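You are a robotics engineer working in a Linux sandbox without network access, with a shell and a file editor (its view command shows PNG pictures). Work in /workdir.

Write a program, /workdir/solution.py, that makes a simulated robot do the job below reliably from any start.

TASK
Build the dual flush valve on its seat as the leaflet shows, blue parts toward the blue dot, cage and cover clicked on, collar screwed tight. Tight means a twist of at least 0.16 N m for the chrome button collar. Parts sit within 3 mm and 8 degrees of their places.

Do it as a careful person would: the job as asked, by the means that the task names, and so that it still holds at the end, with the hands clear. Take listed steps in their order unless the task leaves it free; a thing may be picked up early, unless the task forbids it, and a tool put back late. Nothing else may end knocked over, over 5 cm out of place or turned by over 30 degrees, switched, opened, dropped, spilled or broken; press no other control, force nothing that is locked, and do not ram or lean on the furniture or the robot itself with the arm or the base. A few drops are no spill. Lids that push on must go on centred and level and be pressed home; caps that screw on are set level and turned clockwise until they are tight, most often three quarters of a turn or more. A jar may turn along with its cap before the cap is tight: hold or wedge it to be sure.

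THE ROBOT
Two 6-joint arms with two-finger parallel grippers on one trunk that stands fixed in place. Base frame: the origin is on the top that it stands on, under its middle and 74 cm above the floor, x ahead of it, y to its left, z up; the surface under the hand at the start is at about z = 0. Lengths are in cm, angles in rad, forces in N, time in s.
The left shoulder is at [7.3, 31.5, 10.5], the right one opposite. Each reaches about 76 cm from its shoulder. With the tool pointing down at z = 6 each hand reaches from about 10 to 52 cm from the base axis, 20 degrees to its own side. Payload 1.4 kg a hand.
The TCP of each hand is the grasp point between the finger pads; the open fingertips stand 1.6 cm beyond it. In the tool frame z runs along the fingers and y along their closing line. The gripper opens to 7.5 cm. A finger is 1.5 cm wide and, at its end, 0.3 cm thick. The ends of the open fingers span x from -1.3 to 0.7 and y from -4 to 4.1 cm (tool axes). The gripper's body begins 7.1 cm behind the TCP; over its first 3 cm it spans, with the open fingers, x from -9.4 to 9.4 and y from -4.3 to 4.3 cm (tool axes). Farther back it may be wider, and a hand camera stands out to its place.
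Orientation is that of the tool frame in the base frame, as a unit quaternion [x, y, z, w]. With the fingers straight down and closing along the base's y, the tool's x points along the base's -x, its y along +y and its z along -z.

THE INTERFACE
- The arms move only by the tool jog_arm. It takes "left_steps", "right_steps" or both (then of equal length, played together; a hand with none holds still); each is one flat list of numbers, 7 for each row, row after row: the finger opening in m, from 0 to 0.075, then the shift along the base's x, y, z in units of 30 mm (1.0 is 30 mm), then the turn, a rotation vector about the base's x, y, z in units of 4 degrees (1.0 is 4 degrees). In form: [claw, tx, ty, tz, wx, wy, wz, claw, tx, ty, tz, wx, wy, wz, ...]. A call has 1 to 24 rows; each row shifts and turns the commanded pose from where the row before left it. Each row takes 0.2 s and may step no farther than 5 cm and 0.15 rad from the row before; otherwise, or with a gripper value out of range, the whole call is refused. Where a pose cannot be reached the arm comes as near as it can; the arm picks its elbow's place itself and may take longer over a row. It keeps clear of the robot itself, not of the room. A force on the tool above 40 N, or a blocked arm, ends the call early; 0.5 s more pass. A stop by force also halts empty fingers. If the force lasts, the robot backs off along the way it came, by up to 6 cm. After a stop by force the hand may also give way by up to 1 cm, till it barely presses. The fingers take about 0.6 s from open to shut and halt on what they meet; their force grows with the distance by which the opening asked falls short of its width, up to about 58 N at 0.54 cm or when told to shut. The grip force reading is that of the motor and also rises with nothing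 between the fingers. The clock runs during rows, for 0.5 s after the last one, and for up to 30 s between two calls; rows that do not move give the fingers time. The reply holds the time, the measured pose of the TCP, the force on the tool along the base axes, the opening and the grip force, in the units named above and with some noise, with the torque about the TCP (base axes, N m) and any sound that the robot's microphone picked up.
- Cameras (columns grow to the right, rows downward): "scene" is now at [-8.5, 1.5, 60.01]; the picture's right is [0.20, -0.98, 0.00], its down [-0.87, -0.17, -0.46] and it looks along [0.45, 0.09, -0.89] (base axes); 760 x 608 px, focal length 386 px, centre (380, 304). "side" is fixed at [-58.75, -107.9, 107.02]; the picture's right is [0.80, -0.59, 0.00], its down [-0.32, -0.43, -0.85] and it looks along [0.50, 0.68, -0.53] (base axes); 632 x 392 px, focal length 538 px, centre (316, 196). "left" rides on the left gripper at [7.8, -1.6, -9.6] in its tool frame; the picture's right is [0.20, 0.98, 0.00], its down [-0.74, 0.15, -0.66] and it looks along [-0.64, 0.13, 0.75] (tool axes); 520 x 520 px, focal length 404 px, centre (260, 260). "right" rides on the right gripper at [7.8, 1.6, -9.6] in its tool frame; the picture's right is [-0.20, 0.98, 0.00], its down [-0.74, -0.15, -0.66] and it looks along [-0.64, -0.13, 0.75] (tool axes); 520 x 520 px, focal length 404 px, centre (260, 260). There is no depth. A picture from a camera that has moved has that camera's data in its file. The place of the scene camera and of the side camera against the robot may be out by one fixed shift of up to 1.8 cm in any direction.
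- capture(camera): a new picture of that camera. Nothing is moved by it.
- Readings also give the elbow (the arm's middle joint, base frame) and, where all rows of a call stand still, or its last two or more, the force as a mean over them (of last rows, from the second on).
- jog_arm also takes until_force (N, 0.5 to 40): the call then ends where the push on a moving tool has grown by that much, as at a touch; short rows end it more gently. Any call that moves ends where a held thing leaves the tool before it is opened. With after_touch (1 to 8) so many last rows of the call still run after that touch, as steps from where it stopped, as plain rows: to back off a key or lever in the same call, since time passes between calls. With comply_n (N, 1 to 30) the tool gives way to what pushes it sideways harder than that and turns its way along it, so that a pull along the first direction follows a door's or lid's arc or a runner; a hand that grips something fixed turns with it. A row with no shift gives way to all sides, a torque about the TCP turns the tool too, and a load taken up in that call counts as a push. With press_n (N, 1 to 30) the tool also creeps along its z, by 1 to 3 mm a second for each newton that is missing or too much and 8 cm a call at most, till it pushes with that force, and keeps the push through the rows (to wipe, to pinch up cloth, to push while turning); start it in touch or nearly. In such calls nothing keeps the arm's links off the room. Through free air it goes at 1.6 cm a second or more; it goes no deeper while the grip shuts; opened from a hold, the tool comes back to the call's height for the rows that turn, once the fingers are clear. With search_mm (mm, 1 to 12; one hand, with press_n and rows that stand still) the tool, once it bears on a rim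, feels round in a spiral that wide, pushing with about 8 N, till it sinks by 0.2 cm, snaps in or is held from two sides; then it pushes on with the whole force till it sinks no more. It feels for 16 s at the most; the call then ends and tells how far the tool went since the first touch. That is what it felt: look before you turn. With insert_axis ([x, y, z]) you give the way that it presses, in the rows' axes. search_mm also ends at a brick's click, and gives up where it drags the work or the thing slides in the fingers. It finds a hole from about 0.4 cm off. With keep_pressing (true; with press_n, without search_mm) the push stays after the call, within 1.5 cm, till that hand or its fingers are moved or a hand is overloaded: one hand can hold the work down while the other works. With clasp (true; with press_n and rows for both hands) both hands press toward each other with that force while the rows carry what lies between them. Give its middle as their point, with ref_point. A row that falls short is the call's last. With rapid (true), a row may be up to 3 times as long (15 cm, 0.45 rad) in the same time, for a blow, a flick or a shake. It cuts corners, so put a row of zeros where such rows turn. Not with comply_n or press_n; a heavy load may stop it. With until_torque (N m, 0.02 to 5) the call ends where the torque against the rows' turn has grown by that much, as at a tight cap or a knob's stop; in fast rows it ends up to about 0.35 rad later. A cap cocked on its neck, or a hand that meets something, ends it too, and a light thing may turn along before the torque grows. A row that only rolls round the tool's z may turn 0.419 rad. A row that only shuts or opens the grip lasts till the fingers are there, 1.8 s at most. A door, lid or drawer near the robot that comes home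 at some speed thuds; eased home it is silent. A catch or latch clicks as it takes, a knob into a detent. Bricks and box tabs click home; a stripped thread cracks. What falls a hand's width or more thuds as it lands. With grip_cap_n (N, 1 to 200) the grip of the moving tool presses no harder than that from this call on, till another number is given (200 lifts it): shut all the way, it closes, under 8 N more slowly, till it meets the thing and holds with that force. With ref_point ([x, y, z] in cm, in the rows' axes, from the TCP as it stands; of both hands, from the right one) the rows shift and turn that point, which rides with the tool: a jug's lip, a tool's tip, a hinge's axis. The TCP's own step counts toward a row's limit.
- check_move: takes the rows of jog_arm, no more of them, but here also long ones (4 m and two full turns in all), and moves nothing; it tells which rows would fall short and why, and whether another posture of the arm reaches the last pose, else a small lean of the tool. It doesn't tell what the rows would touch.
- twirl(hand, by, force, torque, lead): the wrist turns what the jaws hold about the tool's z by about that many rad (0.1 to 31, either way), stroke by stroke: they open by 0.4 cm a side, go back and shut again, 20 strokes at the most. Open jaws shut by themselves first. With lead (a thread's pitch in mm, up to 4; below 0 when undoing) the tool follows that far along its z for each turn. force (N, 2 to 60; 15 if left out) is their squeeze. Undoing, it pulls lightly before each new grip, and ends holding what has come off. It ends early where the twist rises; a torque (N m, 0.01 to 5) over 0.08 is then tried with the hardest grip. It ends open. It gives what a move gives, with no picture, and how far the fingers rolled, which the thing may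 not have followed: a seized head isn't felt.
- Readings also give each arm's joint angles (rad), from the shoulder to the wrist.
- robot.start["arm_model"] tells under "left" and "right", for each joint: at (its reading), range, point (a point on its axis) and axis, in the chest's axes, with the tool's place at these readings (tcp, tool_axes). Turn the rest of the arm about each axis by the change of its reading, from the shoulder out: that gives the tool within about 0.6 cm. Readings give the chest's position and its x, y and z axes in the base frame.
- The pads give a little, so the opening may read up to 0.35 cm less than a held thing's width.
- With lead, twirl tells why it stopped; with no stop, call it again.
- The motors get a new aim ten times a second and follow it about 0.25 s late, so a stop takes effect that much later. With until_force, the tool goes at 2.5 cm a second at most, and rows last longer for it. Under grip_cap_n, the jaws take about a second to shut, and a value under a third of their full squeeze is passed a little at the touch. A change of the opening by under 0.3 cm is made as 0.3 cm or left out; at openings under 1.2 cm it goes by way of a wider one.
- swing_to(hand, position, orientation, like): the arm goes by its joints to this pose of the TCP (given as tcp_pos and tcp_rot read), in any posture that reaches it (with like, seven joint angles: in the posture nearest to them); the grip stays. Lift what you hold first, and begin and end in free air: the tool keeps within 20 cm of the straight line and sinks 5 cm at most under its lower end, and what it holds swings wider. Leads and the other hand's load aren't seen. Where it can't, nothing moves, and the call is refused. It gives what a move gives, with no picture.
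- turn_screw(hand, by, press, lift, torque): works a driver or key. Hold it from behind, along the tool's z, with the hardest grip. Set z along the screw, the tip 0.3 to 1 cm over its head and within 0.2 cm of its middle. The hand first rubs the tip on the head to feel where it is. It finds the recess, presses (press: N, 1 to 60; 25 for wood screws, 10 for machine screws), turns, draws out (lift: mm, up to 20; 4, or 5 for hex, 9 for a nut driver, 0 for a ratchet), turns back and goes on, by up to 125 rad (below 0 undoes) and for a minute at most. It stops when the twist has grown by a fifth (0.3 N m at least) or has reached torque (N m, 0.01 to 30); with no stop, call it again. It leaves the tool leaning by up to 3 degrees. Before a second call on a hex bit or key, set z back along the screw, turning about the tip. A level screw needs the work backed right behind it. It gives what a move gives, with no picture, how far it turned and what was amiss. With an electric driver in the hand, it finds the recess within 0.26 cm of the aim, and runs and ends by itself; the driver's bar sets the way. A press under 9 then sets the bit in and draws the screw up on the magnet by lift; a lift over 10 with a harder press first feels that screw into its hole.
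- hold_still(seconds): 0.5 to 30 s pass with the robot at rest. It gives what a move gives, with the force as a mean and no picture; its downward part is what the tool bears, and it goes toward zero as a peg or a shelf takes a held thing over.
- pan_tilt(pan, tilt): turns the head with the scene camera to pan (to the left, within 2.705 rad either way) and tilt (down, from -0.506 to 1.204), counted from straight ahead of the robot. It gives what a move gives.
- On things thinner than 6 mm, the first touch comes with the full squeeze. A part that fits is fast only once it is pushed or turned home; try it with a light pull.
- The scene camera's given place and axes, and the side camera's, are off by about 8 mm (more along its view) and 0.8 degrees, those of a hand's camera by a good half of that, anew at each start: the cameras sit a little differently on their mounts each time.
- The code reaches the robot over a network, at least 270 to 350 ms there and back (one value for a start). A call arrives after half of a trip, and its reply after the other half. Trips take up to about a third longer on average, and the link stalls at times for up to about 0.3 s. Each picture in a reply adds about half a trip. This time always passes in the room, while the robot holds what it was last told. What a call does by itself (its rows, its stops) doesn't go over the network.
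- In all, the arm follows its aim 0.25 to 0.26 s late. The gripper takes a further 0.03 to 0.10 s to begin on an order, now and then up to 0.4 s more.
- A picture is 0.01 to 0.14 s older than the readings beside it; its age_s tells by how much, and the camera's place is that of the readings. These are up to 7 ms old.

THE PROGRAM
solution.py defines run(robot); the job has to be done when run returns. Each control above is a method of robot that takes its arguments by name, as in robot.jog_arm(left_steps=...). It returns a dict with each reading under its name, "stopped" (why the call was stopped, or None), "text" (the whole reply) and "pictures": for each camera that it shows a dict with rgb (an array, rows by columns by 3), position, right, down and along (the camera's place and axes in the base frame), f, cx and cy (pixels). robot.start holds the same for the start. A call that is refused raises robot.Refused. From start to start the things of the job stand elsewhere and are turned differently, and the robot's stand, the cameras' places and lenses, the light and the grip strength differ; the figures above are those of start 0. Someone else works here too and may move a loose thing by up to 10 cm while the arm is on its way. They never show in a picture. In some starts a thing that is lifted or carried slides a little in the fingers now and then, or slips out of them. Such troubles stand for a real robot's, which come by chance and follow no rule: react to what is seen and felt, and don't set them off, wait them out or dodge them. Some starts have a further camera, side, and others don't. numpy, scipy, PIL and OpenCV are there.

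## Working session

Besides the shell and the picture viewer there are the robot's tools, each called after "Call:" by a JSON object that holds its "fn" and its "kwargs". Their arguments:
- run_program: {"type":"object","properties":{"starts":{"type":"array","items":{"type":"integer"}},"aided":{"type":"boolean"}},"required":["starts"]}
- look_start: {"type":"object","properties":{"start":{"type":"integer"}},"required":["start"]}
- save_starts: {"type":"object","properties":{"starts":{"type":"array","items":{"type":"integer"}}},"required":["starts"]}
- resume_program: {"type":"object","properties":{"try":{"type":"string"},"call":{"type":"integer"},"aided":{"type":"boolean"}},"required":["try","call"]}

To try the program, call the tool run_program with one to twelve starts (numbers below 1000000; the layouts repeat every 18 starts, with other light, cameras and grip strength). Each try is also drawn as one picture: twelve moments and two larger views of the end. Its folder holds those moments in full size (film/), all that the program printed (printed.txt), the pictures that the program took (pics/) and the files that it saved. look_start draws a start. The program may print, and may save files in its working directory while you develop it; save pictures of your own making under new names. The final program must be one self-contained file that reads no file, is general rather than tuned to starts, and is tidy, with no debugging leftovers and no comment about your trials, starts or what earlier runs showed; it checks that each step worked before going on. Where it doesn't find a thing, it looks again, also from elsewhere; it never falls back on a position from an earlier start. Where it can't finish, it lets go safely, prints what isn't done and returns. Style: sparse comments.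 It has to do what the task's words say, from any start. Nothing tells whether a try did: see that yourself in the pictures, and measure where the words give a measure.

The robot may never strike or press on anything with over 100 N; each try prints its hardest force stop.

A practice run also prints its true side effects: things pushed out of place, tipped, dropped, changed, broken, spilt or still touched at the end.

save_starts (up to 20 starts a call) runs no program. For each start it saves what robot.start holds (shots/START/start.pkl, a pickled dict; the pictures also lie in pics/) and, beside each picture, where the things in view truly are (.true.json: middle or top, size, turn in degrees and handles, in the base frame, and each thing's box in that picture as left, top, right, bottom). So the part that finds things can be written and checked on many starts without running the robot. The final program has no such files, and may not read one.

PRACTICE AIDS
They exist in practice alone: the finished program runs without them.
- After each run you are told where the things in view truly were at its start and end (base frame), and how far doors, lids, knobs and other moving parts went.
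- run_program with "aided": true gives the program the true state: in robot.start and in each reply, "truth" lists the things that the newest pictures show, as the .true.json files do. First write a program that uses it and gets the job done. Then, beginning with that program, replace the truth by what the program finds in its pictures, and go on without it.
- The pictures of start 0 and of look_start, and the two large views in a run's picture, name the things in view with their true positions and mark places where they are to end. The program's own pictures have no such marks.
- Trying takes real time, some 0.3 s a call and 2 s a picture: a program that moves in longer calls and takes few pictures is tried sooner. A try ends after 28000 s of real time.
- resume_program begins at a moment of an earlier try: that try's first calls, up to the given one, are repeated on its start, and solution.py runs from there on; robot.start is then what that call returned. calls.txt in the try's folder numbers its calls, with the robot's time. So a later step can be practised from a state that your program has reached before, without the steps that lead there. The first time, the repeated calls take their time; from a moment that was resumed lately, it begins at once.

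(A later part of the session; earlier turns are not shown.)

```bash
cd /workdir; cat src/i_look.py
```

```text
# ---------------------------------------------------------------- looking

IN_HAND = spread((0.4, 0.15, 0.4), (1.5, 6, 1.5))
SLIPS = [pose(ry(swivel * DEG), (x, 0, z + 1)) @ shift(z=-1)
         for z in (0, 0.8, 1.6, 2.4) for x in (0, 0.7, -0.7) for swivel in (0, 15, -15)]
LEANS = [pose(rot(np.array([x, y, 0]) * DEG)) for x, y in ((0, 0), (18, 0), (-18, 0), (0, 14), (0, -14))]


class Lookout(World):
    """Finds things with the head's camera and measures them with the hands' cameras."""

    def __init__(self, robot):
        self.leaflet = Thing("leaflet", leaflet_shape(), WHITE, 1)
        self.seat = Thing("seat", seat_shape(), WOOD, 1)
        self.stand = Thing("rod stand", stand_shape(), WOOD, 2)
        self.parts = valve_parts(self.seat)
        self.rods = [part for part in self.parts if part.name.endswith("rod")]
        self.loose = [self.stand, Thing("nest", nest_shape(), WOOD, 4)] + self.parts
        super().__init__(robot, [self.leaflet, self.seat] + self.loose)
        self.head_error, self.sights = None, []

    def built(self, *but):
        return [self.seat] + [part for part in self.parts if part.fitted and not part.twin and part not in but]

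    def head_view(self, pan):
        self.robot.pan_tilt(pan=float(pan), tilt=1.03)
        view = View(self.robot.capture(camera="scene")["pictures"]["scene"])
        view.balls = np.vstack([POST[:-5]] + [np.vstack([robot_balls(a, a.q), base_balls(a.side)]) for a in self.arms])
        view.balls[:, 3] += 0.8
        if self.head_error is not None:
            given, bodies = view.T, self.standing()
            tie = Tie(view, spread(1.2, 0.8))
            view.T = nudge(given, self.head_error)
            turn_view(view, self.seat, bodies, 18)
            share, amount = fit([(view, self.seat)], bodies, [view], [tie], (4, 3, 2))[0][0].support()
            if share > 0.4 and amount > 30:
                self.head_error = gap(given, view.T)
            view.T = nudge(given, self.head_error)
        return view

    def hand_view(self, arm):
        view, other = arm.picture(), self.other(arm)
        view.balls = np.vstack([robot_balls(other, other.q)[:-16], POST, base_balls(-1), base_balls(1)])
        view.screens.append((other.fingers().shape, inv(view.T) @ other.T))
        return view

    def viewpoints(self, arm, point, distances, tilts, above=80):
        """Joint angles and camera poses that show point above the fingers, with room to spare."""
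        radial = np.arctan2(point[1] + 30 * arm.side, point[0] - 6)
        d, heading, tilt = (g.ravel() for g in np.meshgrid(distances, np.arange(-105, 106, 15) * DEG, np.array(tilts) * DEG))
        T = tool_pose((0, 0, 0), radial + heading, tilt)
        in_tool = move(arm.mount, np.outer(d, unit([0, -above, 404])))
        T[:, :3, 3] = point - (T[:, :3, :3] @ in_tool[..., None])[..., 0]
        q = inverse(arm.side, T)
        k = np.flatnonzero((margin(q) > 0.15) & (T[:, 2, 3] > 10.5))
        k = k[self.room(arm, q[k], 7.5) > 1.5] if len(k) else k
        return q[k], T[k] @ arm.mount

    def close_view(self, spot):
        """A hand's picture of a spot on the table, or None if neither hand gets there."""
        for arm in self.arms[::1 if spot[1] > 0 else -1]:
            q, _ = self.viewpoints(arm, spot, (26, 32), (-20, -10, 0, 10, 20))
            for goal in q[np.argsort(np.abs(q[:, 4:] - (PI / 2, 0)).sum(1))[:2]]:
                with suppress(Trouble):
                    self.go(arm, goal)
                    return self.hand_view(arm)
        return None

    def views_around(self, near):
        """Ever more thorough looks over the table: from the head with the arms out of the way, and from the hands."""
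        ahead = np.arctan2(near[1], near[0] + 14)
        behind_arms = sorted([(13, 49, 0), (13, -49, 0)], key=lambda p: norm(p - near))
        anywhere = sorted([(x, y, 0) for x in (10, 27, 44) for y in range(-60, 61, 20)], key=lambda p: norm(p - near))
        for heading, pans, spots in ((100, (ahead, ahead + 0.6, ahead - 0.6), [near * [1, 1, 0]] + behind_arms),
                                     (140, (0.6, -0.6), []), (20, (0.9, -0.9), anywhere)):
            for arm in self.arms:
                self.park(arm, heading)
            for pan in pans:
                yield self.head_view(pan)
            yield from filter(None, (self.close_view(np.array(spot, float)) for spot in spots))

    def candidates(self, view, thing, bodies, near=None):
        found = find(view, thing, bodies, near)
        if thing in self.rods and self.stand.T is not None:
            found = [(score, T) for score, T in found if T[2, 2] < 0.5 or not self.at_stand(T)]
            for T in self.stand.T @ shift([-2.1, 2.1], 0, 0.6):
                give = spread((0.1, 0.1, 0.03), (2, 2, 1))
                found.append(track([view], thing.shape, T, bodies, give, 3) if view.arm else streak(view, thing, T))
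        return sorted(found, key=lambda m: -m[0])

    def at_stand(self, T):
        return self.stand.T is not None and (np.abs(move(inv(self.stand.T), T[:3, 3])[:2]) < (4.2, 2.2)).all()

    def search(self, things, near, looks=40, sure=0.55, patience=6):
        """Looks for things whose places are not known; a poor match will do only after patience many looks."""
        found, scores = [], {}
        for count, view in enumerate(self.views_around(near), 1):
            for thing in things:
                if scores.get(thing, 0) < sure:
                    bodies = [t for t in self.standing(thing) if scores.get(t, 1) > (sure if t is thing.twin else 0.42)]
                    found += [(score, thing, T) for score, T in self.candidates(view, thing, bodies)
                              if score > 0.25 and self.may_lie(thing, move(T, thing.shape.middle), things)]
                    scores = self.assign(things, found)
            worst = min(scores.get(thing, 0) for thing in things)
            note("search", low={t.name: round(float(scores.get(t, 0)), 2) for t in things if scores.get(t, 0) < sure})
            if worst > (sure if count < 3 else 0.42 if count < patience else 0.3) or count >= looks:
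                break

    def may_lie(self, thing, spot, sought):
        """Whether spot is on this table, is taken neither by an arm's foot nor by another part, and has not been tried in vain."""
        others = [part for part in self.standing(*sought) if part in self.parts and not part.fitted]
        return (sum(norm(spot - p) < max(2, 0.7 * thing.shape.radius) for p in thing.not_at) < 2
                and (thing is self.seat or abs(spot[1] - self.seat.T[1, 3]) < 64)
                and (abs(spot[0] - 6) > 4.5 or abs(abs(spot[1]) - 30) > 11)
                and all(norm(spot - part.middle()) > 0.5 * (part.shape.radius + thing.shape.radius) for part in others))

    def assign(self, things, found):
        """Gives each thing its best place that no better match has taken."""
        scores = {}
        for thing in things:
            thing.T = None
        for score, thing, T in sorted(found, key=lambda m: -m[0]):
            middle = move(T, thing.shape.middle)
            rivals = [t for t in scores if not (self.stand in (t, thing) and {t, thing} & set(self.rods))]
            if thing.T is None and all(norm(middle - t.middle()) > 0.5 * (t.shape.radius + thing.shape.radius) for t in rivals):
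                thing.T, thing.doubt, scores[thing] = T, 0.5, score
        return scores

    def survey(self):
        view = View(self.robot.start["pictures"]["scene"])
        self.leaflet.T, self.leaflet.doubt = find_leaflet(view, self.leaflet, [])[1], 1.5
        ahead = self.leaflet.T[:3, 3] - [28, 0, 0]
        self.search([self.seat], ahead, sure=0.45)
        if self.seat.T is None:
            raise Trouble("the seat was not found")
        self.calibrate()
        self.seat.doubt, self.head_error = 0.0, np.zeros(6)
        for arm in self.arms:
            self.park(arm)
        score, T = find_leaflet(self.head_view(np.arctan2(ahead[1], 70)), self.leaflet, [self.seat])
        if score > 0.4:
            self.leaflet.T, self.leaflet.doubt = T, 0.7
        self.search(self.loose, self.seat.T[:3, 3], looks=10)
        self.robot.pan_tilt(pan=float(np.arctan2(self.seat.T[1, 3], self.seat.T[0, 3] + 14)), tilt=1.03)
        return True

    def calibrate(self):
        """Finds where the hands' cameras sit, the joints' zero errors and the seat's place, from pictures of the seat."""
        shots, mounts = [], {}
        for arm in self.arms:
            arm.jaws(7.5)
            q, _ = self.viewpoints(arm, self.seat.T[:3, 3] + UP, (23, 28, 34), (-10, 0, 10, 20, 30))
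            chosen = [q[np.abs(q - np.median(q, 0)).sum(1).argmin()]]
            for _ in range(4):
                chosen.append(q[np.linalg.norm((q[:, None] - chosen) * [2, 1.5, 1.5, 1, 1.5, 0.7], axis=2).min(1).argmax()])
            views = []
            for goal in sorted(chosen, key=lambda c: c[0]):
                self.go(arm, goal)
                views.append(self.hand_view(arm))
            mounts[arm] = mount_from_fingers(views, arm.fingers().shape, arm.given_mount)
            shots += views
            self.park(arm)

        def model(x):
            for arm, own in zip(self.arms, x[3:].reshape(2, -1) * doubts):
                arm.zero_error, arm.mount = own[:6] + 1.7 * (1 - GEARING), pose(rot(own[6:9])) @ mounts[arm]
                foot = shift(6, -30 * arm.side)
                arm.footing = foot @ pose(rot([*own[9:11], 0]), own[11:]) @ inv(foot)
            self.seat.T = pose(rz(x[2]), (x[0], x[1], 0))
            for view in shots:
                view.T = view.arm.true_pose(view.joints) @ view.arm.mount

        def misfit(x):
            model(x)
            misses = [gap(self.seat.T, view.T @ seen) / spread(0.08, 0.2) for view, seen in sightings]
            return np.concatenate(misses + [x[3:]])

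        doubts = np.r_[0.025, 0.02, 0.025, 0.04, 0.03, 0.06, 0.007, 0.007, 0.007, 0.015, 0.015, 0.4, 0.4, 0.3]
        x = np.r_[self.seat.T[:2, 3], yaw_of(self.seat.T), 0 * doubts, 0 * doubts]
        for rough in (True, False):
            model(x)
            sightings = []
            for view in shots:
                view.screens[0] = (view.screens[0][0], inv(view.arm.mount))
                guesses = [self.seat.T] + [T for _, T in find(view, self.seat, [], self.seat.T[:3, 3])[:rough]]
                best = 0.4, None
                for T in guesses:
                    body = Body(self.seat.shape, T)
                    shift_body(view, body, [body], 40 if rough else 12)
                    edges, _ = fit([(view, body)], [body], [body], [Tie(body, spread(2, 4))], (14, 10, 6, 4, 2.5)[2 - 2 * rough:])
                    best = max(best, (edges[0].support()[0], body.T), key=lambda b: b[0])
                if best[1] is not None:
                    sightings.append((view, inv(view.T) @ best[1]))
            if any(sum(view.arm is arm for view, _ in sightings) < 2 for arm in self.arms):
                raise Trouble("the hands' cameras did not make out the seat")
            x = least_squares(misfit, x, loss="soft_l1", f_scale=2.0, x_scale=np.r_[1, 1, 0.02, np.ones(len(x) - 3)]).x
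        model(x)
        for arm in self.arms:
            arm.target = arm.q
            if np.median([norm(gap(self.seat.T, view.T @ seen)[:3]) for view, seen in sightings if view.arm is arm]) > 0.3:
                raise Trouble(f"the {arm.name} hand's pictures of the seat do not agree")
        note("calibrated", doubts=doubts, x=x, misfit=misfit(x), shots=shots, sightings=sightings)

    def inspect(self, view, part):
        """Measures a loose part in a hand's picture; it loses its place if it is not to be seen."""
        near = part.middle()
        if self.at_stand(part.T):
            score, T = track([view], self.stand.shape, self.stand.T, self.standing(self.stand), spread((1, 1, 0.4), (1, 1, 4)), 30)
            if score > 0.3:
                for thing in self.standing(self.stand):
                    if self.at_stand(thing.T):
                        thing.T, thing.doubt = T @ inv(self.stand.T) @ thing.T, 0.1
                self.stand.T, self.stand.doubt = T, 0.05
        bodies = self.standing(part)
        found = self.candidates(view, part, bodies, near)

        def same_way(T):
            return part.spun_like(T, part.T)[:3, 2] @ part.T[:3, 2] > -0.5

        if not found or found[0][0] < 0.55 or not same_way(found[0][1]):
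            rolls = (0, -12, 12, -24, 24) if part.turns and abs(part.T[2, 2]) < 0.5 else (0,)
            for T in [part.T] + [T for score, T in found[:1] if score > 0.15 and len(rolls) > 1]:
                found += [track([view], part.shape, T @ pose(rz(roll * DEG)), bodies, spread((0.6, 0.6, 0.4), 4), 25) for roll in rolls]
        score, T = max(found, key=lambda m: m[0] * (1 + 0.1 * same_way(m[1])))
        note("inspect", part=part, score=score, T=T, view=view, bodies=bodies)
        if part.twin and not part.twin.fitted and score < 0.6:
            for rival, place in find(view, part.twin, self.standing(part, part.twin), near)[:1]:
                if rival > score + 0.1 and norm(move(place, part.shape.middle) - move(T, part.shape.middle)) < 2.5:
                    part.twin.T, part.twin.doubt, score = place, 0.1, 0.0
        expected = part.misses_by(T, part.spun_like(part.T, T)) < 0.8
        if score < (0.16 if part in self.rods and self.at_stand(T) else 0.21 if expected else 0.33):
            part.miss()
            raise Trouble(f"the {part.name} is not where it was seen")
        part.T, part.doubt = part.spun_like(T, part.T), 0.1

    def watch(self, worker, point, sweep, unlike=()):
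        """Brings the other arm's camera to look at point from the side, clear of the worker's joint angles sweep."""
        arm, taken = self.other(worker), robot_balls(worker, sweep).reshape(-1, 4)
        own = unit(point - (worker.T @ worker.mount)[:3, 3])
        for tilts, above in (((5, 15, 25, 35), 50), ((15, 25, 35, 45, 55), 140), ((-5, 45, 55), 50)):
            q, cameras = self.viewpoints(arm, point, (22, 25, 28, 32, 37), tilts, above)
            sights = unit(point - cameras[:, :3, 3])
            cost = (3 * (sights @ own) ** 2 + 4 * (sights[:, 2] + 0.45) ** 2 + 0.3 * np.abs(q - arm.target).max(1)
                    + np.linalg.norm(point - cameras[:, :3, 3], axis=1) / 12)
            cost += sum(1.5 * np.exp(10 * (sights @ sight - 1)) for sight in unlike)
            for k in np.argsort(cost)[:120]:
                line = beads(cameras[k, :3, 3], point - 3 * sights[k], 1.0, 12)
                in_sight = ball_gaps(line, robot_balls(worker, worker.q)[:-16]) > 0.5
                way = self.route(arm, q[k]) if in_sight and ball_gaps(robot_balls(arm, q[k], 7.5), taken) > 4.5 else None
                if way is not None:
                    arm.swing(way)
                    return [arm]
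        if ball_gaps(robot_balls(arm, arm.q), taken) < 4.5:
            self.park(arm)
        return []

    def surround(self, point):
        """Brings both hands' cameras to look at point, from other sides than before; gives the arms that got there."""
        for arm in self.arms:
            self.park(arm)
            arm.jaws(7.5)
        arms = [arm for worker in self.arms for arm in self.watch(worker, point, worker.q[None], self.sights[-6:])]
        if not arms:
            raise Trouble("no hand gets a view of the valve")
        self.sights += [unit(point - (arm.T @ arm.mount)[:3, 3]) for arm in arms]
        return arms

    def valve_views(self, arms, part):
        """New pictures, with the cameras' poses fitted to what is built of the valve."""
        views = [self.hand_view(arm) for arm in arms]
        built, bodies = self.built(part), self.standing(part) + [part] * (part.T is not None)
        ties = [Tie(view, spread(0.3, 0.4)) for view in views]
        for view, tie in zip(views, ties):
            given, found = view.T, []
            for landmark in [None, part.base, self.seat, built[-1]]:
                view.T = given
                if landmark:
                    believed, seen = outline_shift(view, landmark, bodies, 35)
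                    view.T = pose(p=(believed - seen) * norm(landmark.middle() - given[:3, 3])) @ given
                found.append((support_of(fit([(view, thing) for thing in built], bodies, [view], [tie], (8, 4))[0]), view.T))
                if found[-1][0] > 0.4:
                    break
            view.T = max(found, key=lambda m: m[0] + 0.08 * (m is found[0]))[1]
            note("valve view", scores=[round(m[0], 2) for m in found], moved=gap(given, view.T))
        return views, ties, built, bodies

    def fit_held(self, arm, views, slips=SLIPS):
        """Finds how the arm holds its part, which may have slid or swivelled in the fingers."""
        part, tool, found = arm.held, views[0].T @ inv(arm.mount), []
        middle = shift(*part.shape.middle)
        for slip in slips:
            grip = slip @ arm.grip
            score, T = track(views, part.shape, tool @ grip, self.standing(), IN_HAND, 16, inv(grip))
            slid = gap(arm.grip @ middle, inv(tool) @ T @ middle)
            surprise = min(norm(slid / spread(0.6, 10)), 2) * (1 if len(views) > 1 else 1.3) + 5 * max(-slid[2] - 0.45, 0)
            found.append((score - (0.03 + 0.06 * score) * surprise, T))
            if found[0][0] > min(0.95 * arm.match, 0.62):
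                break
        score, part.T = max(found, key=lambda m: m[0])
        note("slips", part=part, first=found[0][0], best=score, moved=gap(arm.grip, inv(tool) @ part.T))
        if score < 0.17:
            raise Trouble(f"the {part.name} is not to be seen in the fingers")
        arm.grip, arm.match = inv(tool) @ part.T, score

    def sight_held(self, arm, watchers, slips=SLIPS):
        """Measures the held part against the valve; gives the shift from the valve's frame to the frame the arm moves in."""
        part = arm.held
        part.T = arm.T @ arm.grip
        views, ties, built, bodies = self.valve_views([arm] + watchers, part)
        self.fit_held(arm, views, slips)
        ties.append(Tie(part, IN_HAND, base=views[0], handle=inv(arm.grip)))
        edges, _ = fit([(view, thing) for view in views for thing in built + [part]], bodies, views + [part], ties, (5, 3, 2))
        tool = views[0].T @ inv(arm.mount)
        note("held", part=part, edges=edges, views=views, moved=gap(arm.grip, inv(tool) @ part.T), local=gap(tool, arm.T))
        arm.grip = inv(tool) @ part.T
        return arm.T @ inv(tool)

    def sight_placed(self, arms, part):
        """Measures where a part that was let go sits on the valve; gives how well it shows there, and the frames' shift."""
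        views, ties, built, bodies = self.valve_views(arms, part)
        home, found = part.spun_like(part.home(), part.T), []
        for T in [part.T] + [home @ shift(z=height) @ lean for height in np.arange(0, part.entry + 0.7, 0.6) for lean in LEANS]:
            part.T = T
            edges, _ = fit([(view, part) for view in views], bodies, [part], [Tie(part, spread(0.3, 6))], (12, 8, 5, 3)[not found:])
            found.append((support_of(edges), part.T))
            if found[0][0] > 0.45:
                break
        part.T = max(found, key=lambda m: m[0] + 0.04 * (m is found[0]))[1]
        ties.append(Tie(part, spread(0.3, 3)))
        edges, _ = fit([(view, thing) for view in views for thing in built + [part]], bodies, views + [part], ties, (4, 3, 2))
        note("placed", part=part, edges=edges, views=views, found=found)
        return support_of([e for e in edges if e.body is part]), arms[0].T @ arms[0].mount @ inv(views[0].T)

    def sight_stray(self, arms, part):
        """Looks for a part anywhere on or beside the valve; gives its likeliest pose, after its score."""
        starts = [part.home() @ shift(z=height) for height in np.arange(0, part.clear + 0.7, 0.8)] + [part.T] * (part.T is not None)
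        views, _, _, _ = self.valve_views(arms, part)
        bodies, found = self.standing(part), []
        for T in starts + stray_poses(views, part, bodies, self.seat.T[:3, 3]):
            body = Body(part.shape, T)
            tie = Tie(body, spread(0.7, 12), handle=shift(*part.shape.middle))
            edges, _ = fit([(view, body) for view in views], bodies + [body], [body], [tie], (14, 9, 5, 3, 2))
            in_sight = sum(colour_support(view, body, bodies)[1] for view in views)
            borne = self.gaps(np.c_[move(body.T, part.shape.points), np.full(len(part.shape.points), 0.5)], [part]) < 0
            if borne and self.may_lie(part, body.middle(), [part]):
                found.append((score_of(edges, bodies) * min(in_sight / 0.4, 1), body.T))
        note("stray", part=part, found=found, views=views, bodies=bodies)
        return max(found, key=lambda m: m[0], default=(0.0, None))
```

```bash
cd /workdir; cat src/k_job.py
```

```text
# ---------------------------------------------------------------- the job

class Job(Planner):
    """upset: the valve needs a look after a mishap at it. threaded: the collar must not be lifted any more."""

    upset = threaded = False

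    def pick(self, part):
        """Takes the part; gives the step that says how to go on."""
        middle = shift(*part.shape.middle)
        for attempt in range(4):
            step = self.plan(part) or self.make_room(part)
            arm, part.T = step.arm, step.T
            self.back_off(arm)
            arm.span, arm.opening = step.span, step.opening
            part.failed.append((arm, step.T @ step.G))
            self.go(arm, inverse(arm.side, step.T @ step.G @ shift(z=-LOOK)))
            self.inspect(self.hand_view(arm), part)
            moved = gap(step.T @ middle, part.T @ middle)
            if norm(moved[:3]) < 1.5 and norm(moved[3:]) < 10 * DEG:
                break
            if attempt and norm(moved[:3]) < 1 and abs(moved[5]) < 10 * DEG and norm(moved[3:]) < 25 * DEG:
                # It has only rolled, which the jaws need not follow.
                level = nudge(step.T @ middle, moved * [1, 1, 0.5, 0, 0, 1]) @ inv(middle)
                step = step._replace(G=inv(part.T) @ level @ step.G)
                break
            part.failed.pop()
        else:
            raise Trouble(f"the {part.name} does not stay in one place")
        arm.reach(part.T @ step.G)
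        if part in self.rods and abs(part.T[2, 2]) < 0.3:
            arm.sink(0.7, force=1.5)
        self.grasp(arm, part, step.G)
        self.lift(arm)
        return step

    def grasp(self, arm, part, G, slack=0.25):
        """Shuts the jaws on the part, and backs off if they close to the wrong width."""
        opening = arm.opening
        arm.jaws(0, part.squeeze)
        note("gripped", arm=arm)
        if not max(arm.span - (0.68 if part.name == "washer" else 0.45), 0.2) < arm.width < arm.span + slack:
            empty = arm.width < 0.2
            arm.jaws(opening)
            arm.slide(arm.aimed @ shift(z=-LOOK))
            if empty and not self.other(arm).held:
                part.miss()
            raise Trouble(f"the jaws did not close on the {part.name}")
        part.searches = 0
        arm.held, arm.grip, arm.match = part, inv(arm.T) @ part.T, 1.0
        arm.grip[1, 3] -= move(arm.grip, move(G, (0, 0, 1.0)))[1]

    def make_room(self, part):
        """For a part that no usual grasp will take: measures it and its neighbours from close by and plans again."""
        view = self.close_view(part.middle())
        if view:
            self.inspect(view, part)
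            for thing in self.standing(part, self.leaflet):
                if thing.doubt > 0.2 and norm(thing.middle() - part.middle()) < 14:
                    score, T = track([view], thing.shape, thing.T, self.standing(thing), spread((0.6, 0.6, 0.4), 4), 25)
                    if score > 0.4:
                        thing.T, thing.doubt = T, 0.1
        step = view and (self.plan(part) or self.rescue(part))
        if not step:
            part.miss()
            raise Trouble(f"no grasp brings the {part.name} to its place")
        return step

    def hand_over(self, giver, _=None):
        """Passes the held part to the other hand, which fits it; puts it down elsewhere if that cannot be done."""
        part, taker = giver.held, self.other(giver)
        with suppress(Trouble):
            self.fit_held(giver, [self.hand_view(giver)])
        meeting = self.meeting(giver, part, inv(giver.grip), giver.span)
        if meeting is None:
            return self.put_away(giver)
        giving, taking, T, goal = meeting
        giver.grip, G = inv(giving) @ T, inv(T) @ taking
        self.park(taker)
        self.go(giver, inverse(giver.side, giving))
        taker.span = float(part.widths(G))
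        taker.opening = opening_for(taker.span)
        self.go(taker, inverse(taker.side, taking @ shift(z=-LOOK)), meet=True)
        view = self.hand_view(taker)
        score, part.T = track([view], part.shape, giver.T @ giver.grip, self.standing(), spread(0.8, 5), 40)
        note("inspect", part=part, score=score, T=part.T, view=view, bodies=self.standing(), was=giver.T @ giver.grip)
        if score < 0.2:
            raise Trouble(f"the {part.name} is not to be seen in the other hand")
        taker.reach(part.T @ G)
        self.grasp(taker, part, G, slack=0.9)
        giver.held = None
        giver.jaws(giver.span + 1.0)
        giver.slide(giver.aimed @ shift(z=-LOOK))
        self.park(giver)
        self.fit_part(taker, goal)

    def lift(self, arm):
        """Raises the held part a little, and far enough to draw it off the valve."""
        part, T = arm.held, arm.T @ arm.grip
        arm.rise(max(part.home()[2, 3] + part.clear + HOVER - T[2, 3], 0.5) if part.over_home(T) else 3.0)

    def set_down(self, arm, T):
        part = arm.held
        self.go(arm, inverse(arm.side, shift(z=3) @ T @ inv(arm.grip)))
        with suppress(Trouble):
            self.fit_held(arm, [self.hand_view(arm)])
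        arm.slide(shift(z=2.8) @ T @ inv(arm.grip))
        arm.slide(shift(z=1.5) @ T @ inv(arm.grip), 0.5)
        arm.sink(2.6, force=2)
        part.failed = []
        note("set down", arm=arm, miss=gap(T, arm.T @ arm.grip))
        part.T, part.doubt = part.at_rest(arm.T @ arm.grip), 0.2
        arm.jaws(arm.span + 0.9)
        arm.held = None
        arm.slide(arm.aimed @ shift(z=-1))
        arm.opening = opening_for(arm.span)
        arm.slide(arm.aimed @ shift(z=1 - LOOK))

    def line_up(self, arm, watchers, home, height, within, approach=0.6 * UP):
        """Holds the part over its home at about this height; gives the true height and the way down."""
        part = arm.held
        for attempt in range(6):
            local = self.sight_held(arm, watchers)
            goal = (part.spun_like(home, part.T) if part.turns == 0 else home) @ shift(z=height)
            note("hover", part=part, off=gap(goal, part.T))
            near = abs(part.T[2, 3] - goal[2, 3]) < 0.5
            if attempt and near and part.misses_by(part.T, goal) < within * (1.2 + 0.15 * attempt + 2 * (attempt > 3)):
                return move(inv(home), part.T[:3, 3])[2], -(local @ home)[:3, 2]
            if not arm.settle(local @ goal, within, approach):
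                approach = approach + 0.45 * unit(approach * [1, 1, 0])
        raise Trouble(f"the {part.name} cannot be lined up")

    def screw(self, arm, down):
        """Turns the collar clockwise, stroke by stroke, in a grip that slips before the cage can be levered off."""
        part, first = arm.held, arm.T
        axis, wide = pose(turn_onto(UP, -down), (first @ arm.grip)[:3, 3]), arm.span + 1.4

        def joints(angle, turned):
            return inverse(arm.side, axis @ pose(rz(angle)) @ shift(z=-PITCH * turned / (2 * PI)) @ inv(axis) @ first)

        def swing_back(angle):
            arm.jaws(wide)
            arm.swing(list(joints(np.linspace(at, angle, 4)[1:], turned)))
            return angle

        arm.jaws(wide)
        arm.held, self.threaded = None, True
        self.park(self.other(arm))
        angles = np.arange(-90, 91, 3) * DEG
        q = joints(angles, 5 * PI)
        blocked = angles[(margin(q) < 0.08) | (self.room(arm, q, wide, [part], other=True) < 0.15)]
        low, high = blocked[blocked < 0].max(initial=-PI / 2) + 3 * DEG, blocked[blocked > 0].min(initial=PI / 2) - 3 * DEG
        at, turned, twists = 0.0, 0.0, []
        while len(twists) < 5:
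            if turned > 10 * PI or high - low < 15 * DEG:
                raise Trouble("the collar does not turn tight")
            at = swing_back(high)
            arm.jaws(0, 10)
            while at > low + DEG and len(twists) < 5:
                arm.squeeze = 14 if twists else 10
                by = np.arange(1.5 * DEG, min(at - low + DEG, (7 if twists else 25) * DEG), 1.5 * DEG)
                arm.follow(joints(at - by, turned + by), force=3)
                at, turned = at - by[-1], turned + by[-1]
                twists = twists + [arm.torque[2]] if np.mean(twists[-2:] + [arm.torque[2]]) > 0.17 else []
                note("turn", arm=arm, turned=round(turned / DEG), miss=gap(arm.aimed, arm.T))
            arm.target = arm.q
            arm.press(0)
        swing_back(0.0)

    def click(self, arm, needed):
        """Presses ever harder till this many catches are shut."""
        for force in (8, 14, 20, 26, 32, 37, 42):
            if self.robot.clicks < needed and may_press(arm.side, arm.target, force):
                arm.press(force)
                note("pressed", arm=arm, force=force, miss=gap(arm.aimed, arm.T))

    def insert(self, arm, goal, watchers):
        """Lowers the held part into its place till the fingers must let go; gives the height left and the way down."""
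        part = arm.held
        home, hover, approach = part.base.T @ goal, part.entry + HOVER, 0.6 * UP
        if part.beside():
            # A lone button leans over its twin's place, so the twin comes in aslant and nudges it upright.
            hover, approach = part.entry + 0.35, home[:3, :3] @ (0.9, 0, 1.35)
            self.line_up(arm, watchers, pose(p=approach) @ home, hover, 0.2)
        elif part.clear > part.entry and not part.twin:
            height, down = self.line_up(arm, watchers, home, part.clear + HOVER, 0.15)
            arm.sink(height - hover - 0.4, down)
        for attempt in range(3):
            height, down = self.line_up(arm, watchers, home, hover, 0.06, approach)
            release = self.release_height(arm, part.spun_like(home, part.T))
            enough = 1.0 if part.twin else max(release + 0.2, part.entry - GUIDED, 0.75 if part.name == "collar" else 0.5)
            height -= arm.sink(height - release + 0.4 * (release == 0 or part.beside()), down)
            askew = 0.0
            if height > enough:
                arm.sink(1.0, down, force=5, search_mm=3)
            if height > enough or part.beside():
                self.sight_held(arm, watchers, SLIPS[:1])
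                height = max(move(inv(home), part.T[:3, 3])[2], 0)
                askew = part.misses_by(part.T, part.spun_like(home, part.T) @ shift(z=height))
            note("sunk", arm=arm, height=round(float(height), 2), release=float(release), askew=round(askew, 2))
            if height < enough and askew < 0.6:
                return height, down
            arm.press(0)
            arm.rise(max(hover + approach[2] - height, 1.0))
        raise Trouble(f"the {part.name} does not go into its place")

    def fit_part(self, arm, goal):
        part = arm.held
        home = part.base.T @ goal
        heights = np.r_[part.clear + HOVER + np.array([1.5, 0.8, 0]), part.clear / 2, 0]
        sweep = inverse(arm.side, home @ shift(z=heights) @ inv(arm.grip))
        sweep = sweep[(margin(sweep) > 0.08) | (np.arange(5) > 1)]
        self.upset = True
        self.go(arm, sweep[0])
        watchers = self.watch(arm, move(home, UP * (part.entry + part.clear) / 2.5), sweep)
        height, down = self.insert(arm, goal, watchers)
        part.T, part.doubt = home, 0.0
        if part.push:
            arm.held = None
            self.click(arm, self.catches() + 1)
        arm.press(0)
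        if part.name == "collar":
            self.screw(arm, down)
            watchers = []
        self.let_go(arm)
        self.back_off(arm, max(part.entry + HOVER, 2.5) - height)
        self.verify([arm] + watchers, part)
        if part.beside():
            self.verify([arm] + watchers, part.twin)
        self.upset = False

    def let_go(self, arm):
        """Opens the jaws as wide as there is room for, so that they drag nothing along as they rise."""
        openings = np.minimum(arm.span + np.array([0.7, 1.1, 1.5, 2.0]), 7.5)
        rooms = np.array([self.room(arm, inverse(arm.side, shift(z=[0, 0.7, 1.5, 2.5]) @ arm.T), w).min() for w in openings])
        arm.jaws(openings[np.minimum.accumulate(rooms) >= min(rooms[0] - 0.02, 0.25)].max())
        arm.held = None

    def catches(self):
        return sum(part.fitted and part.push > 0 for part in self.parts)

    def tap(self, arm, part, local):
        """Pushes the high side of a part that has stuck on its way down with the shut fingertips."""
        top = move(local @ part.T, part.shape.points[part.shape.points[:, 2] > part.shape.points[:, 2].max() - 0.02])
        high, lookout = top[top[:, 2].argmax()], arm.aimed
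        spot = high + (top.mean(0) - high) * min(0.5 / norm(top.mean(0) - high), 1)
        tool = pose(lookout[:3, :3], spot) @ shift(-0.2, 0, -1.6)
        above = shift(z=max(lookout[2, 3] - tool[2, 3], 2.0)) @ tool
        if self.room(arm, inverse(arm.side, np.array([above, tool])), 0.0, [part], other=True).min() > -0.1:
            arm.slide(shift(z=above[2, 3] - lookout[2, 3]) @ lookout)
            arm.jaws(0, 20)
            arm.slide(above, 0.7, free=True)
            arm.run_in(shift(z=0.6) @ tool, 0.6 * UP)
            arm.sink(2.8, force=4)
            note("tapped", arm=arm, miss=gap(tool, arm.T))
            arm.press(0)
            arm.rise(above[2, 3] - arm.T[2, 3])
            arm.jaws(opening_for(arm.span))
            arm.slide(lookout, free=True)

    def verify(self, arms, part):
        """Looks whether a part that was let go sits in its place, and taps it home if it has stuck."""
        part.fitted = False
        for attempt in range(3):
            seen, local = self.sight_placed(arms, part)
            if part.push and self.robot.clicks > self.catches() and (seen < 0.25 or part.off_home() > 1):
                part.T = part.spun_like(part.home(), part.T)
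            elif seen < 0.25:
                part.lose(part.home()[:3, 3], fell=True)
                raise Trouble(f"the {part.name} is not on the valve")
            if part.off_home() < (0.45 if part.name == "washer" and attempt < 2 else 1):
                return part.accept()
            if attempt == 2 or part.firm:
                break
            self.tap(arms[0], part, local)
        raise Trouble(f"the {part.name} does not sit right")

    def review(self, part):
        """After a mishap at the valve: looks whether the part lies on it, and whether the unfastened parts are still in place."""
        arms = self.surround(move(self.seat.T, UP * max(0.6 * part.home()[2, 3], 3)))
        if part.T is None or part.over_home(part.T):
            score, T = self.sight_stray(arms, part)
            if score > 0.36:
                part.T, part.doubt = part.spun_like(T, part.home()), 0.1
                if part.off_home() < 0.8 and part.name != "collar":
                    part.accept()
            elif part.T is not None:
                part.lose(part.middle(), fell=True)
        if part.T is not None and part.over_home(part.T) and part.firm:
            return
        for other in [p for p in self.parts if p.fitted and p is not part][::-1]:
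            if other.firm:
                break
            if not any(p.fitted and p.base is other for p in self.parts):
                other.fitted = False
                if self.sight_placed(arms, other)[0] < 0.25:
                    other.lose(other.home()[:3, 3], fell=True)
                    return self.review(other)
                if other.off_home() < 1.3:
                    other.accept()

    def take_hold(self, part, push=0):
        """Shuts a hand on a part that is on the valve, fit to push it this hard; gives the arm."""
        G = grasps(part)[0]
        costs, spins = (np.array(a) for a in zip(*(self.goal_costs(arm, part, G, push) for arm in self.arms)))
        a, g = np.unravel_index(costs.argmin(), costs.shape)
        arm, tool = self.arms[a], part.home() @ spins[a, g] @ G[g]
        self.back_off(arm)
        arm.span, arm.opening = part.across, part.across + 1.3
        self.go(arm, inverse(arm.side, shift(z=4) @ tool))
        view = self.valve_views([arm], part)[0][0]
        tool = arm.T @ arm.mount @ inv(view.T) @ tool
        arm.slide(tool, 0.5, free=True)
        arm.jaws(0, 10 + push)
        arm.target, arm.grip = arm.q, inv(G[g])
        return arm

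    def click_again(self):
        """Takes the valve by its topmost firm part, stands it upright if it leans, and presses it down."""
        part = [p for p in self.parts if p.fitted and p.firm][-1]
        arm = self.take_hold(part, push=38)
        upright = part.spun_like(part.home(), arm.T @ arm.grip) @ inv(arm.grip)
        if norm(gap(arm.T, upright)[:2]) > 0.4:
            arm.slide(upright, 0.2)
        self.click(arm, self.catches())
        arm.press(0)
        self.let_go(arm)
        self.back_off(arm, 3)

    def tighten_again(self, collar):
        collar.T = collar.home()
        arm = self.take_hold(collar)
        arm.held = collar
        self.screw(arm, -UP)
        self.let_go(arm)
        self.back_off(arm, 2.5)
        self.verify([arm], collar)

    def put_away(self, arm):
        """Sets the held part down on the table: at rest if the grip allows it, else as low as it will go."""
        part = arm.held
        poses = self.stops(part)[0]
        costs, spins = self.table_costs(arm, part, poses, inv(arm.grip)[None], False)
        for k in np.argsort(costs[:, 0])[:30]:
            cost, spin = self.table_costs(arm, part, poses[k:k + 1], inv(arm.grip)[None], True)
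            if cost[0, 0] < np.inf:
                return self.set_down(arm, poses[k] @ spin[0, 0])
        heading, tilt = (g.ravel() * DEG for g in np.meshgrid(np.arange(0, 360, 20), np.arange(-30, 46, 15)))
        tools = tool_pose(poses[::len(poses) // 14 + 1, None, :3, 3] * [1, 1, 0], heading, tilt).reshape(-1, 4, 4)
        tools[:, 2, 3] = np.maximum(-move(tools @ arm.grip, part.shape.points)[..., 2].min(1), 2.2)
        q = inverse(arm.side, np.array([tools, shift(z=3) @ tools, tools @ shift(z=-LOOK)]))
        costs = strain(q).max(0) + move(tools @ arm.grip, part.shape.middle)[:, 2]
        costs[self.room(arm, q[0], opening_for(arm.span)) < 0.2] = np.inf
        if costs.min() == np.inf:
            raise Trouble(f"no place to set the {part.name} down")
        self.set_down(arm, tools[costs.argmin()] @ arm.grip)
        part.lose(part.middle(), fell=True)

    def free_hands(self):
        """Backs both hands away from whatever they touch and empties them."""
        for arm in self.arms:
            for _ in range(3):
                try:
                    if arm.held and arm.held.guided(arm.T @ arm.grip):
                        arm.held.T, arm.held = arm.T @ arm.grip, None
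                    if arm.held:
                        self.lift(arm)
                        self.put_away(arm)
                    else:
                        arm.jaws(arm.opening or arm.width + 0.7)
                        self.back_off(arm)
                    break
                except MISHAPS as mishap:
                    print(f"While freeing the {arm.name} hand: {mishap}")
                    note("trouble", what=mishap)

    def persist(self, step, what, tries=8):
        """Repeats a step till it reports that it is done, starting afresh after each mishap."""
        for _ in range(4 * tries):
            try:
                if step():
                    return
            except MISHAPS as mishap:
                print(f"Trying again: {mishap}")
                note("trouble", what=mishap)
                self.free_hands()
                tries -= 1
                if not tries:
                    break
        raise Trouble(f"gave up on {what}")

    def advance(self, last):
        """Takes the first part that is not fitted one step nearer to its place; tells whether all up to last are fitted."""
        due = self.parts[:self.parts.index(last) + 1]
        part = next((p for p in due if not p.fitted), last)
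        if any(arm.held for arm in self.arms):
            raise Trouble("a hand is not free")
        if part.fitted:
            pass
        elif part.name == "collar" and self.threaded:
            self.tighten_again(part)
        elif self.upset:
            self.review(part)
            self.upset = False
        elif part.T is None:
            part.searches += 1
            near = self.seat.T[:3, 3] if part.last_seen is None else part.last_seen
            self.search([part], near, looks=6 if part.searches == 1 else 40, patience=6 * part.searches)
            if part.T is None:
                part.lose(part.last_seen, fell=True)
                self.upset = True
                raise Trouble(f"the {part.name} was not found")
        else:
            step = self.pick(part)
            getattr(self, step.then)(step.arm, step.goal)
        for _ in range(2):
            if part.fitted and self.robot.clicks < self.catches():
                self.click_again()
        if part.fitted and part.push and self.robot.clicks < self.catches():
            raise Trouble(f"the {part.name} does not click on")
        return all(p.fitted for p in due)

    def withdraw(self):
        """Lowers and lets go of whatever is still held, and takes both hands away."""
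        for arm in self.arms:
            if arm.held:
                arm.sink(30, force=2)
                arm.jaws(arm.span + 0.9)
                arm.held = None
                self.back_off(arm, 3)
        for arm in self.arms:
            self.park(arm)
        return True


def run(robot):
    job = Job(robot)
    try:
        job.persist(job.survey, "the survey of the table", 3)
        for part in job.parts:
            note("begin", job=job, part=part)
            job.persist(lambda: job.advance(part), f"the {part.name}")
        print("The valve is built" + (", but a catch may be open." if job.robot.clicks < job.catches() else "."))
    except Trouble as trouble:
        print(f"Stopped: {trouble}. Not fitted: {', '.join(p.name for p in job.parts if not p.fitted) or 'nothing'}.")
    try:
        job.persist(job.withdraw, "parking the arms", 3)
    except Trouble as trouble:
        print(f"Stopped: {trouble}.")
```

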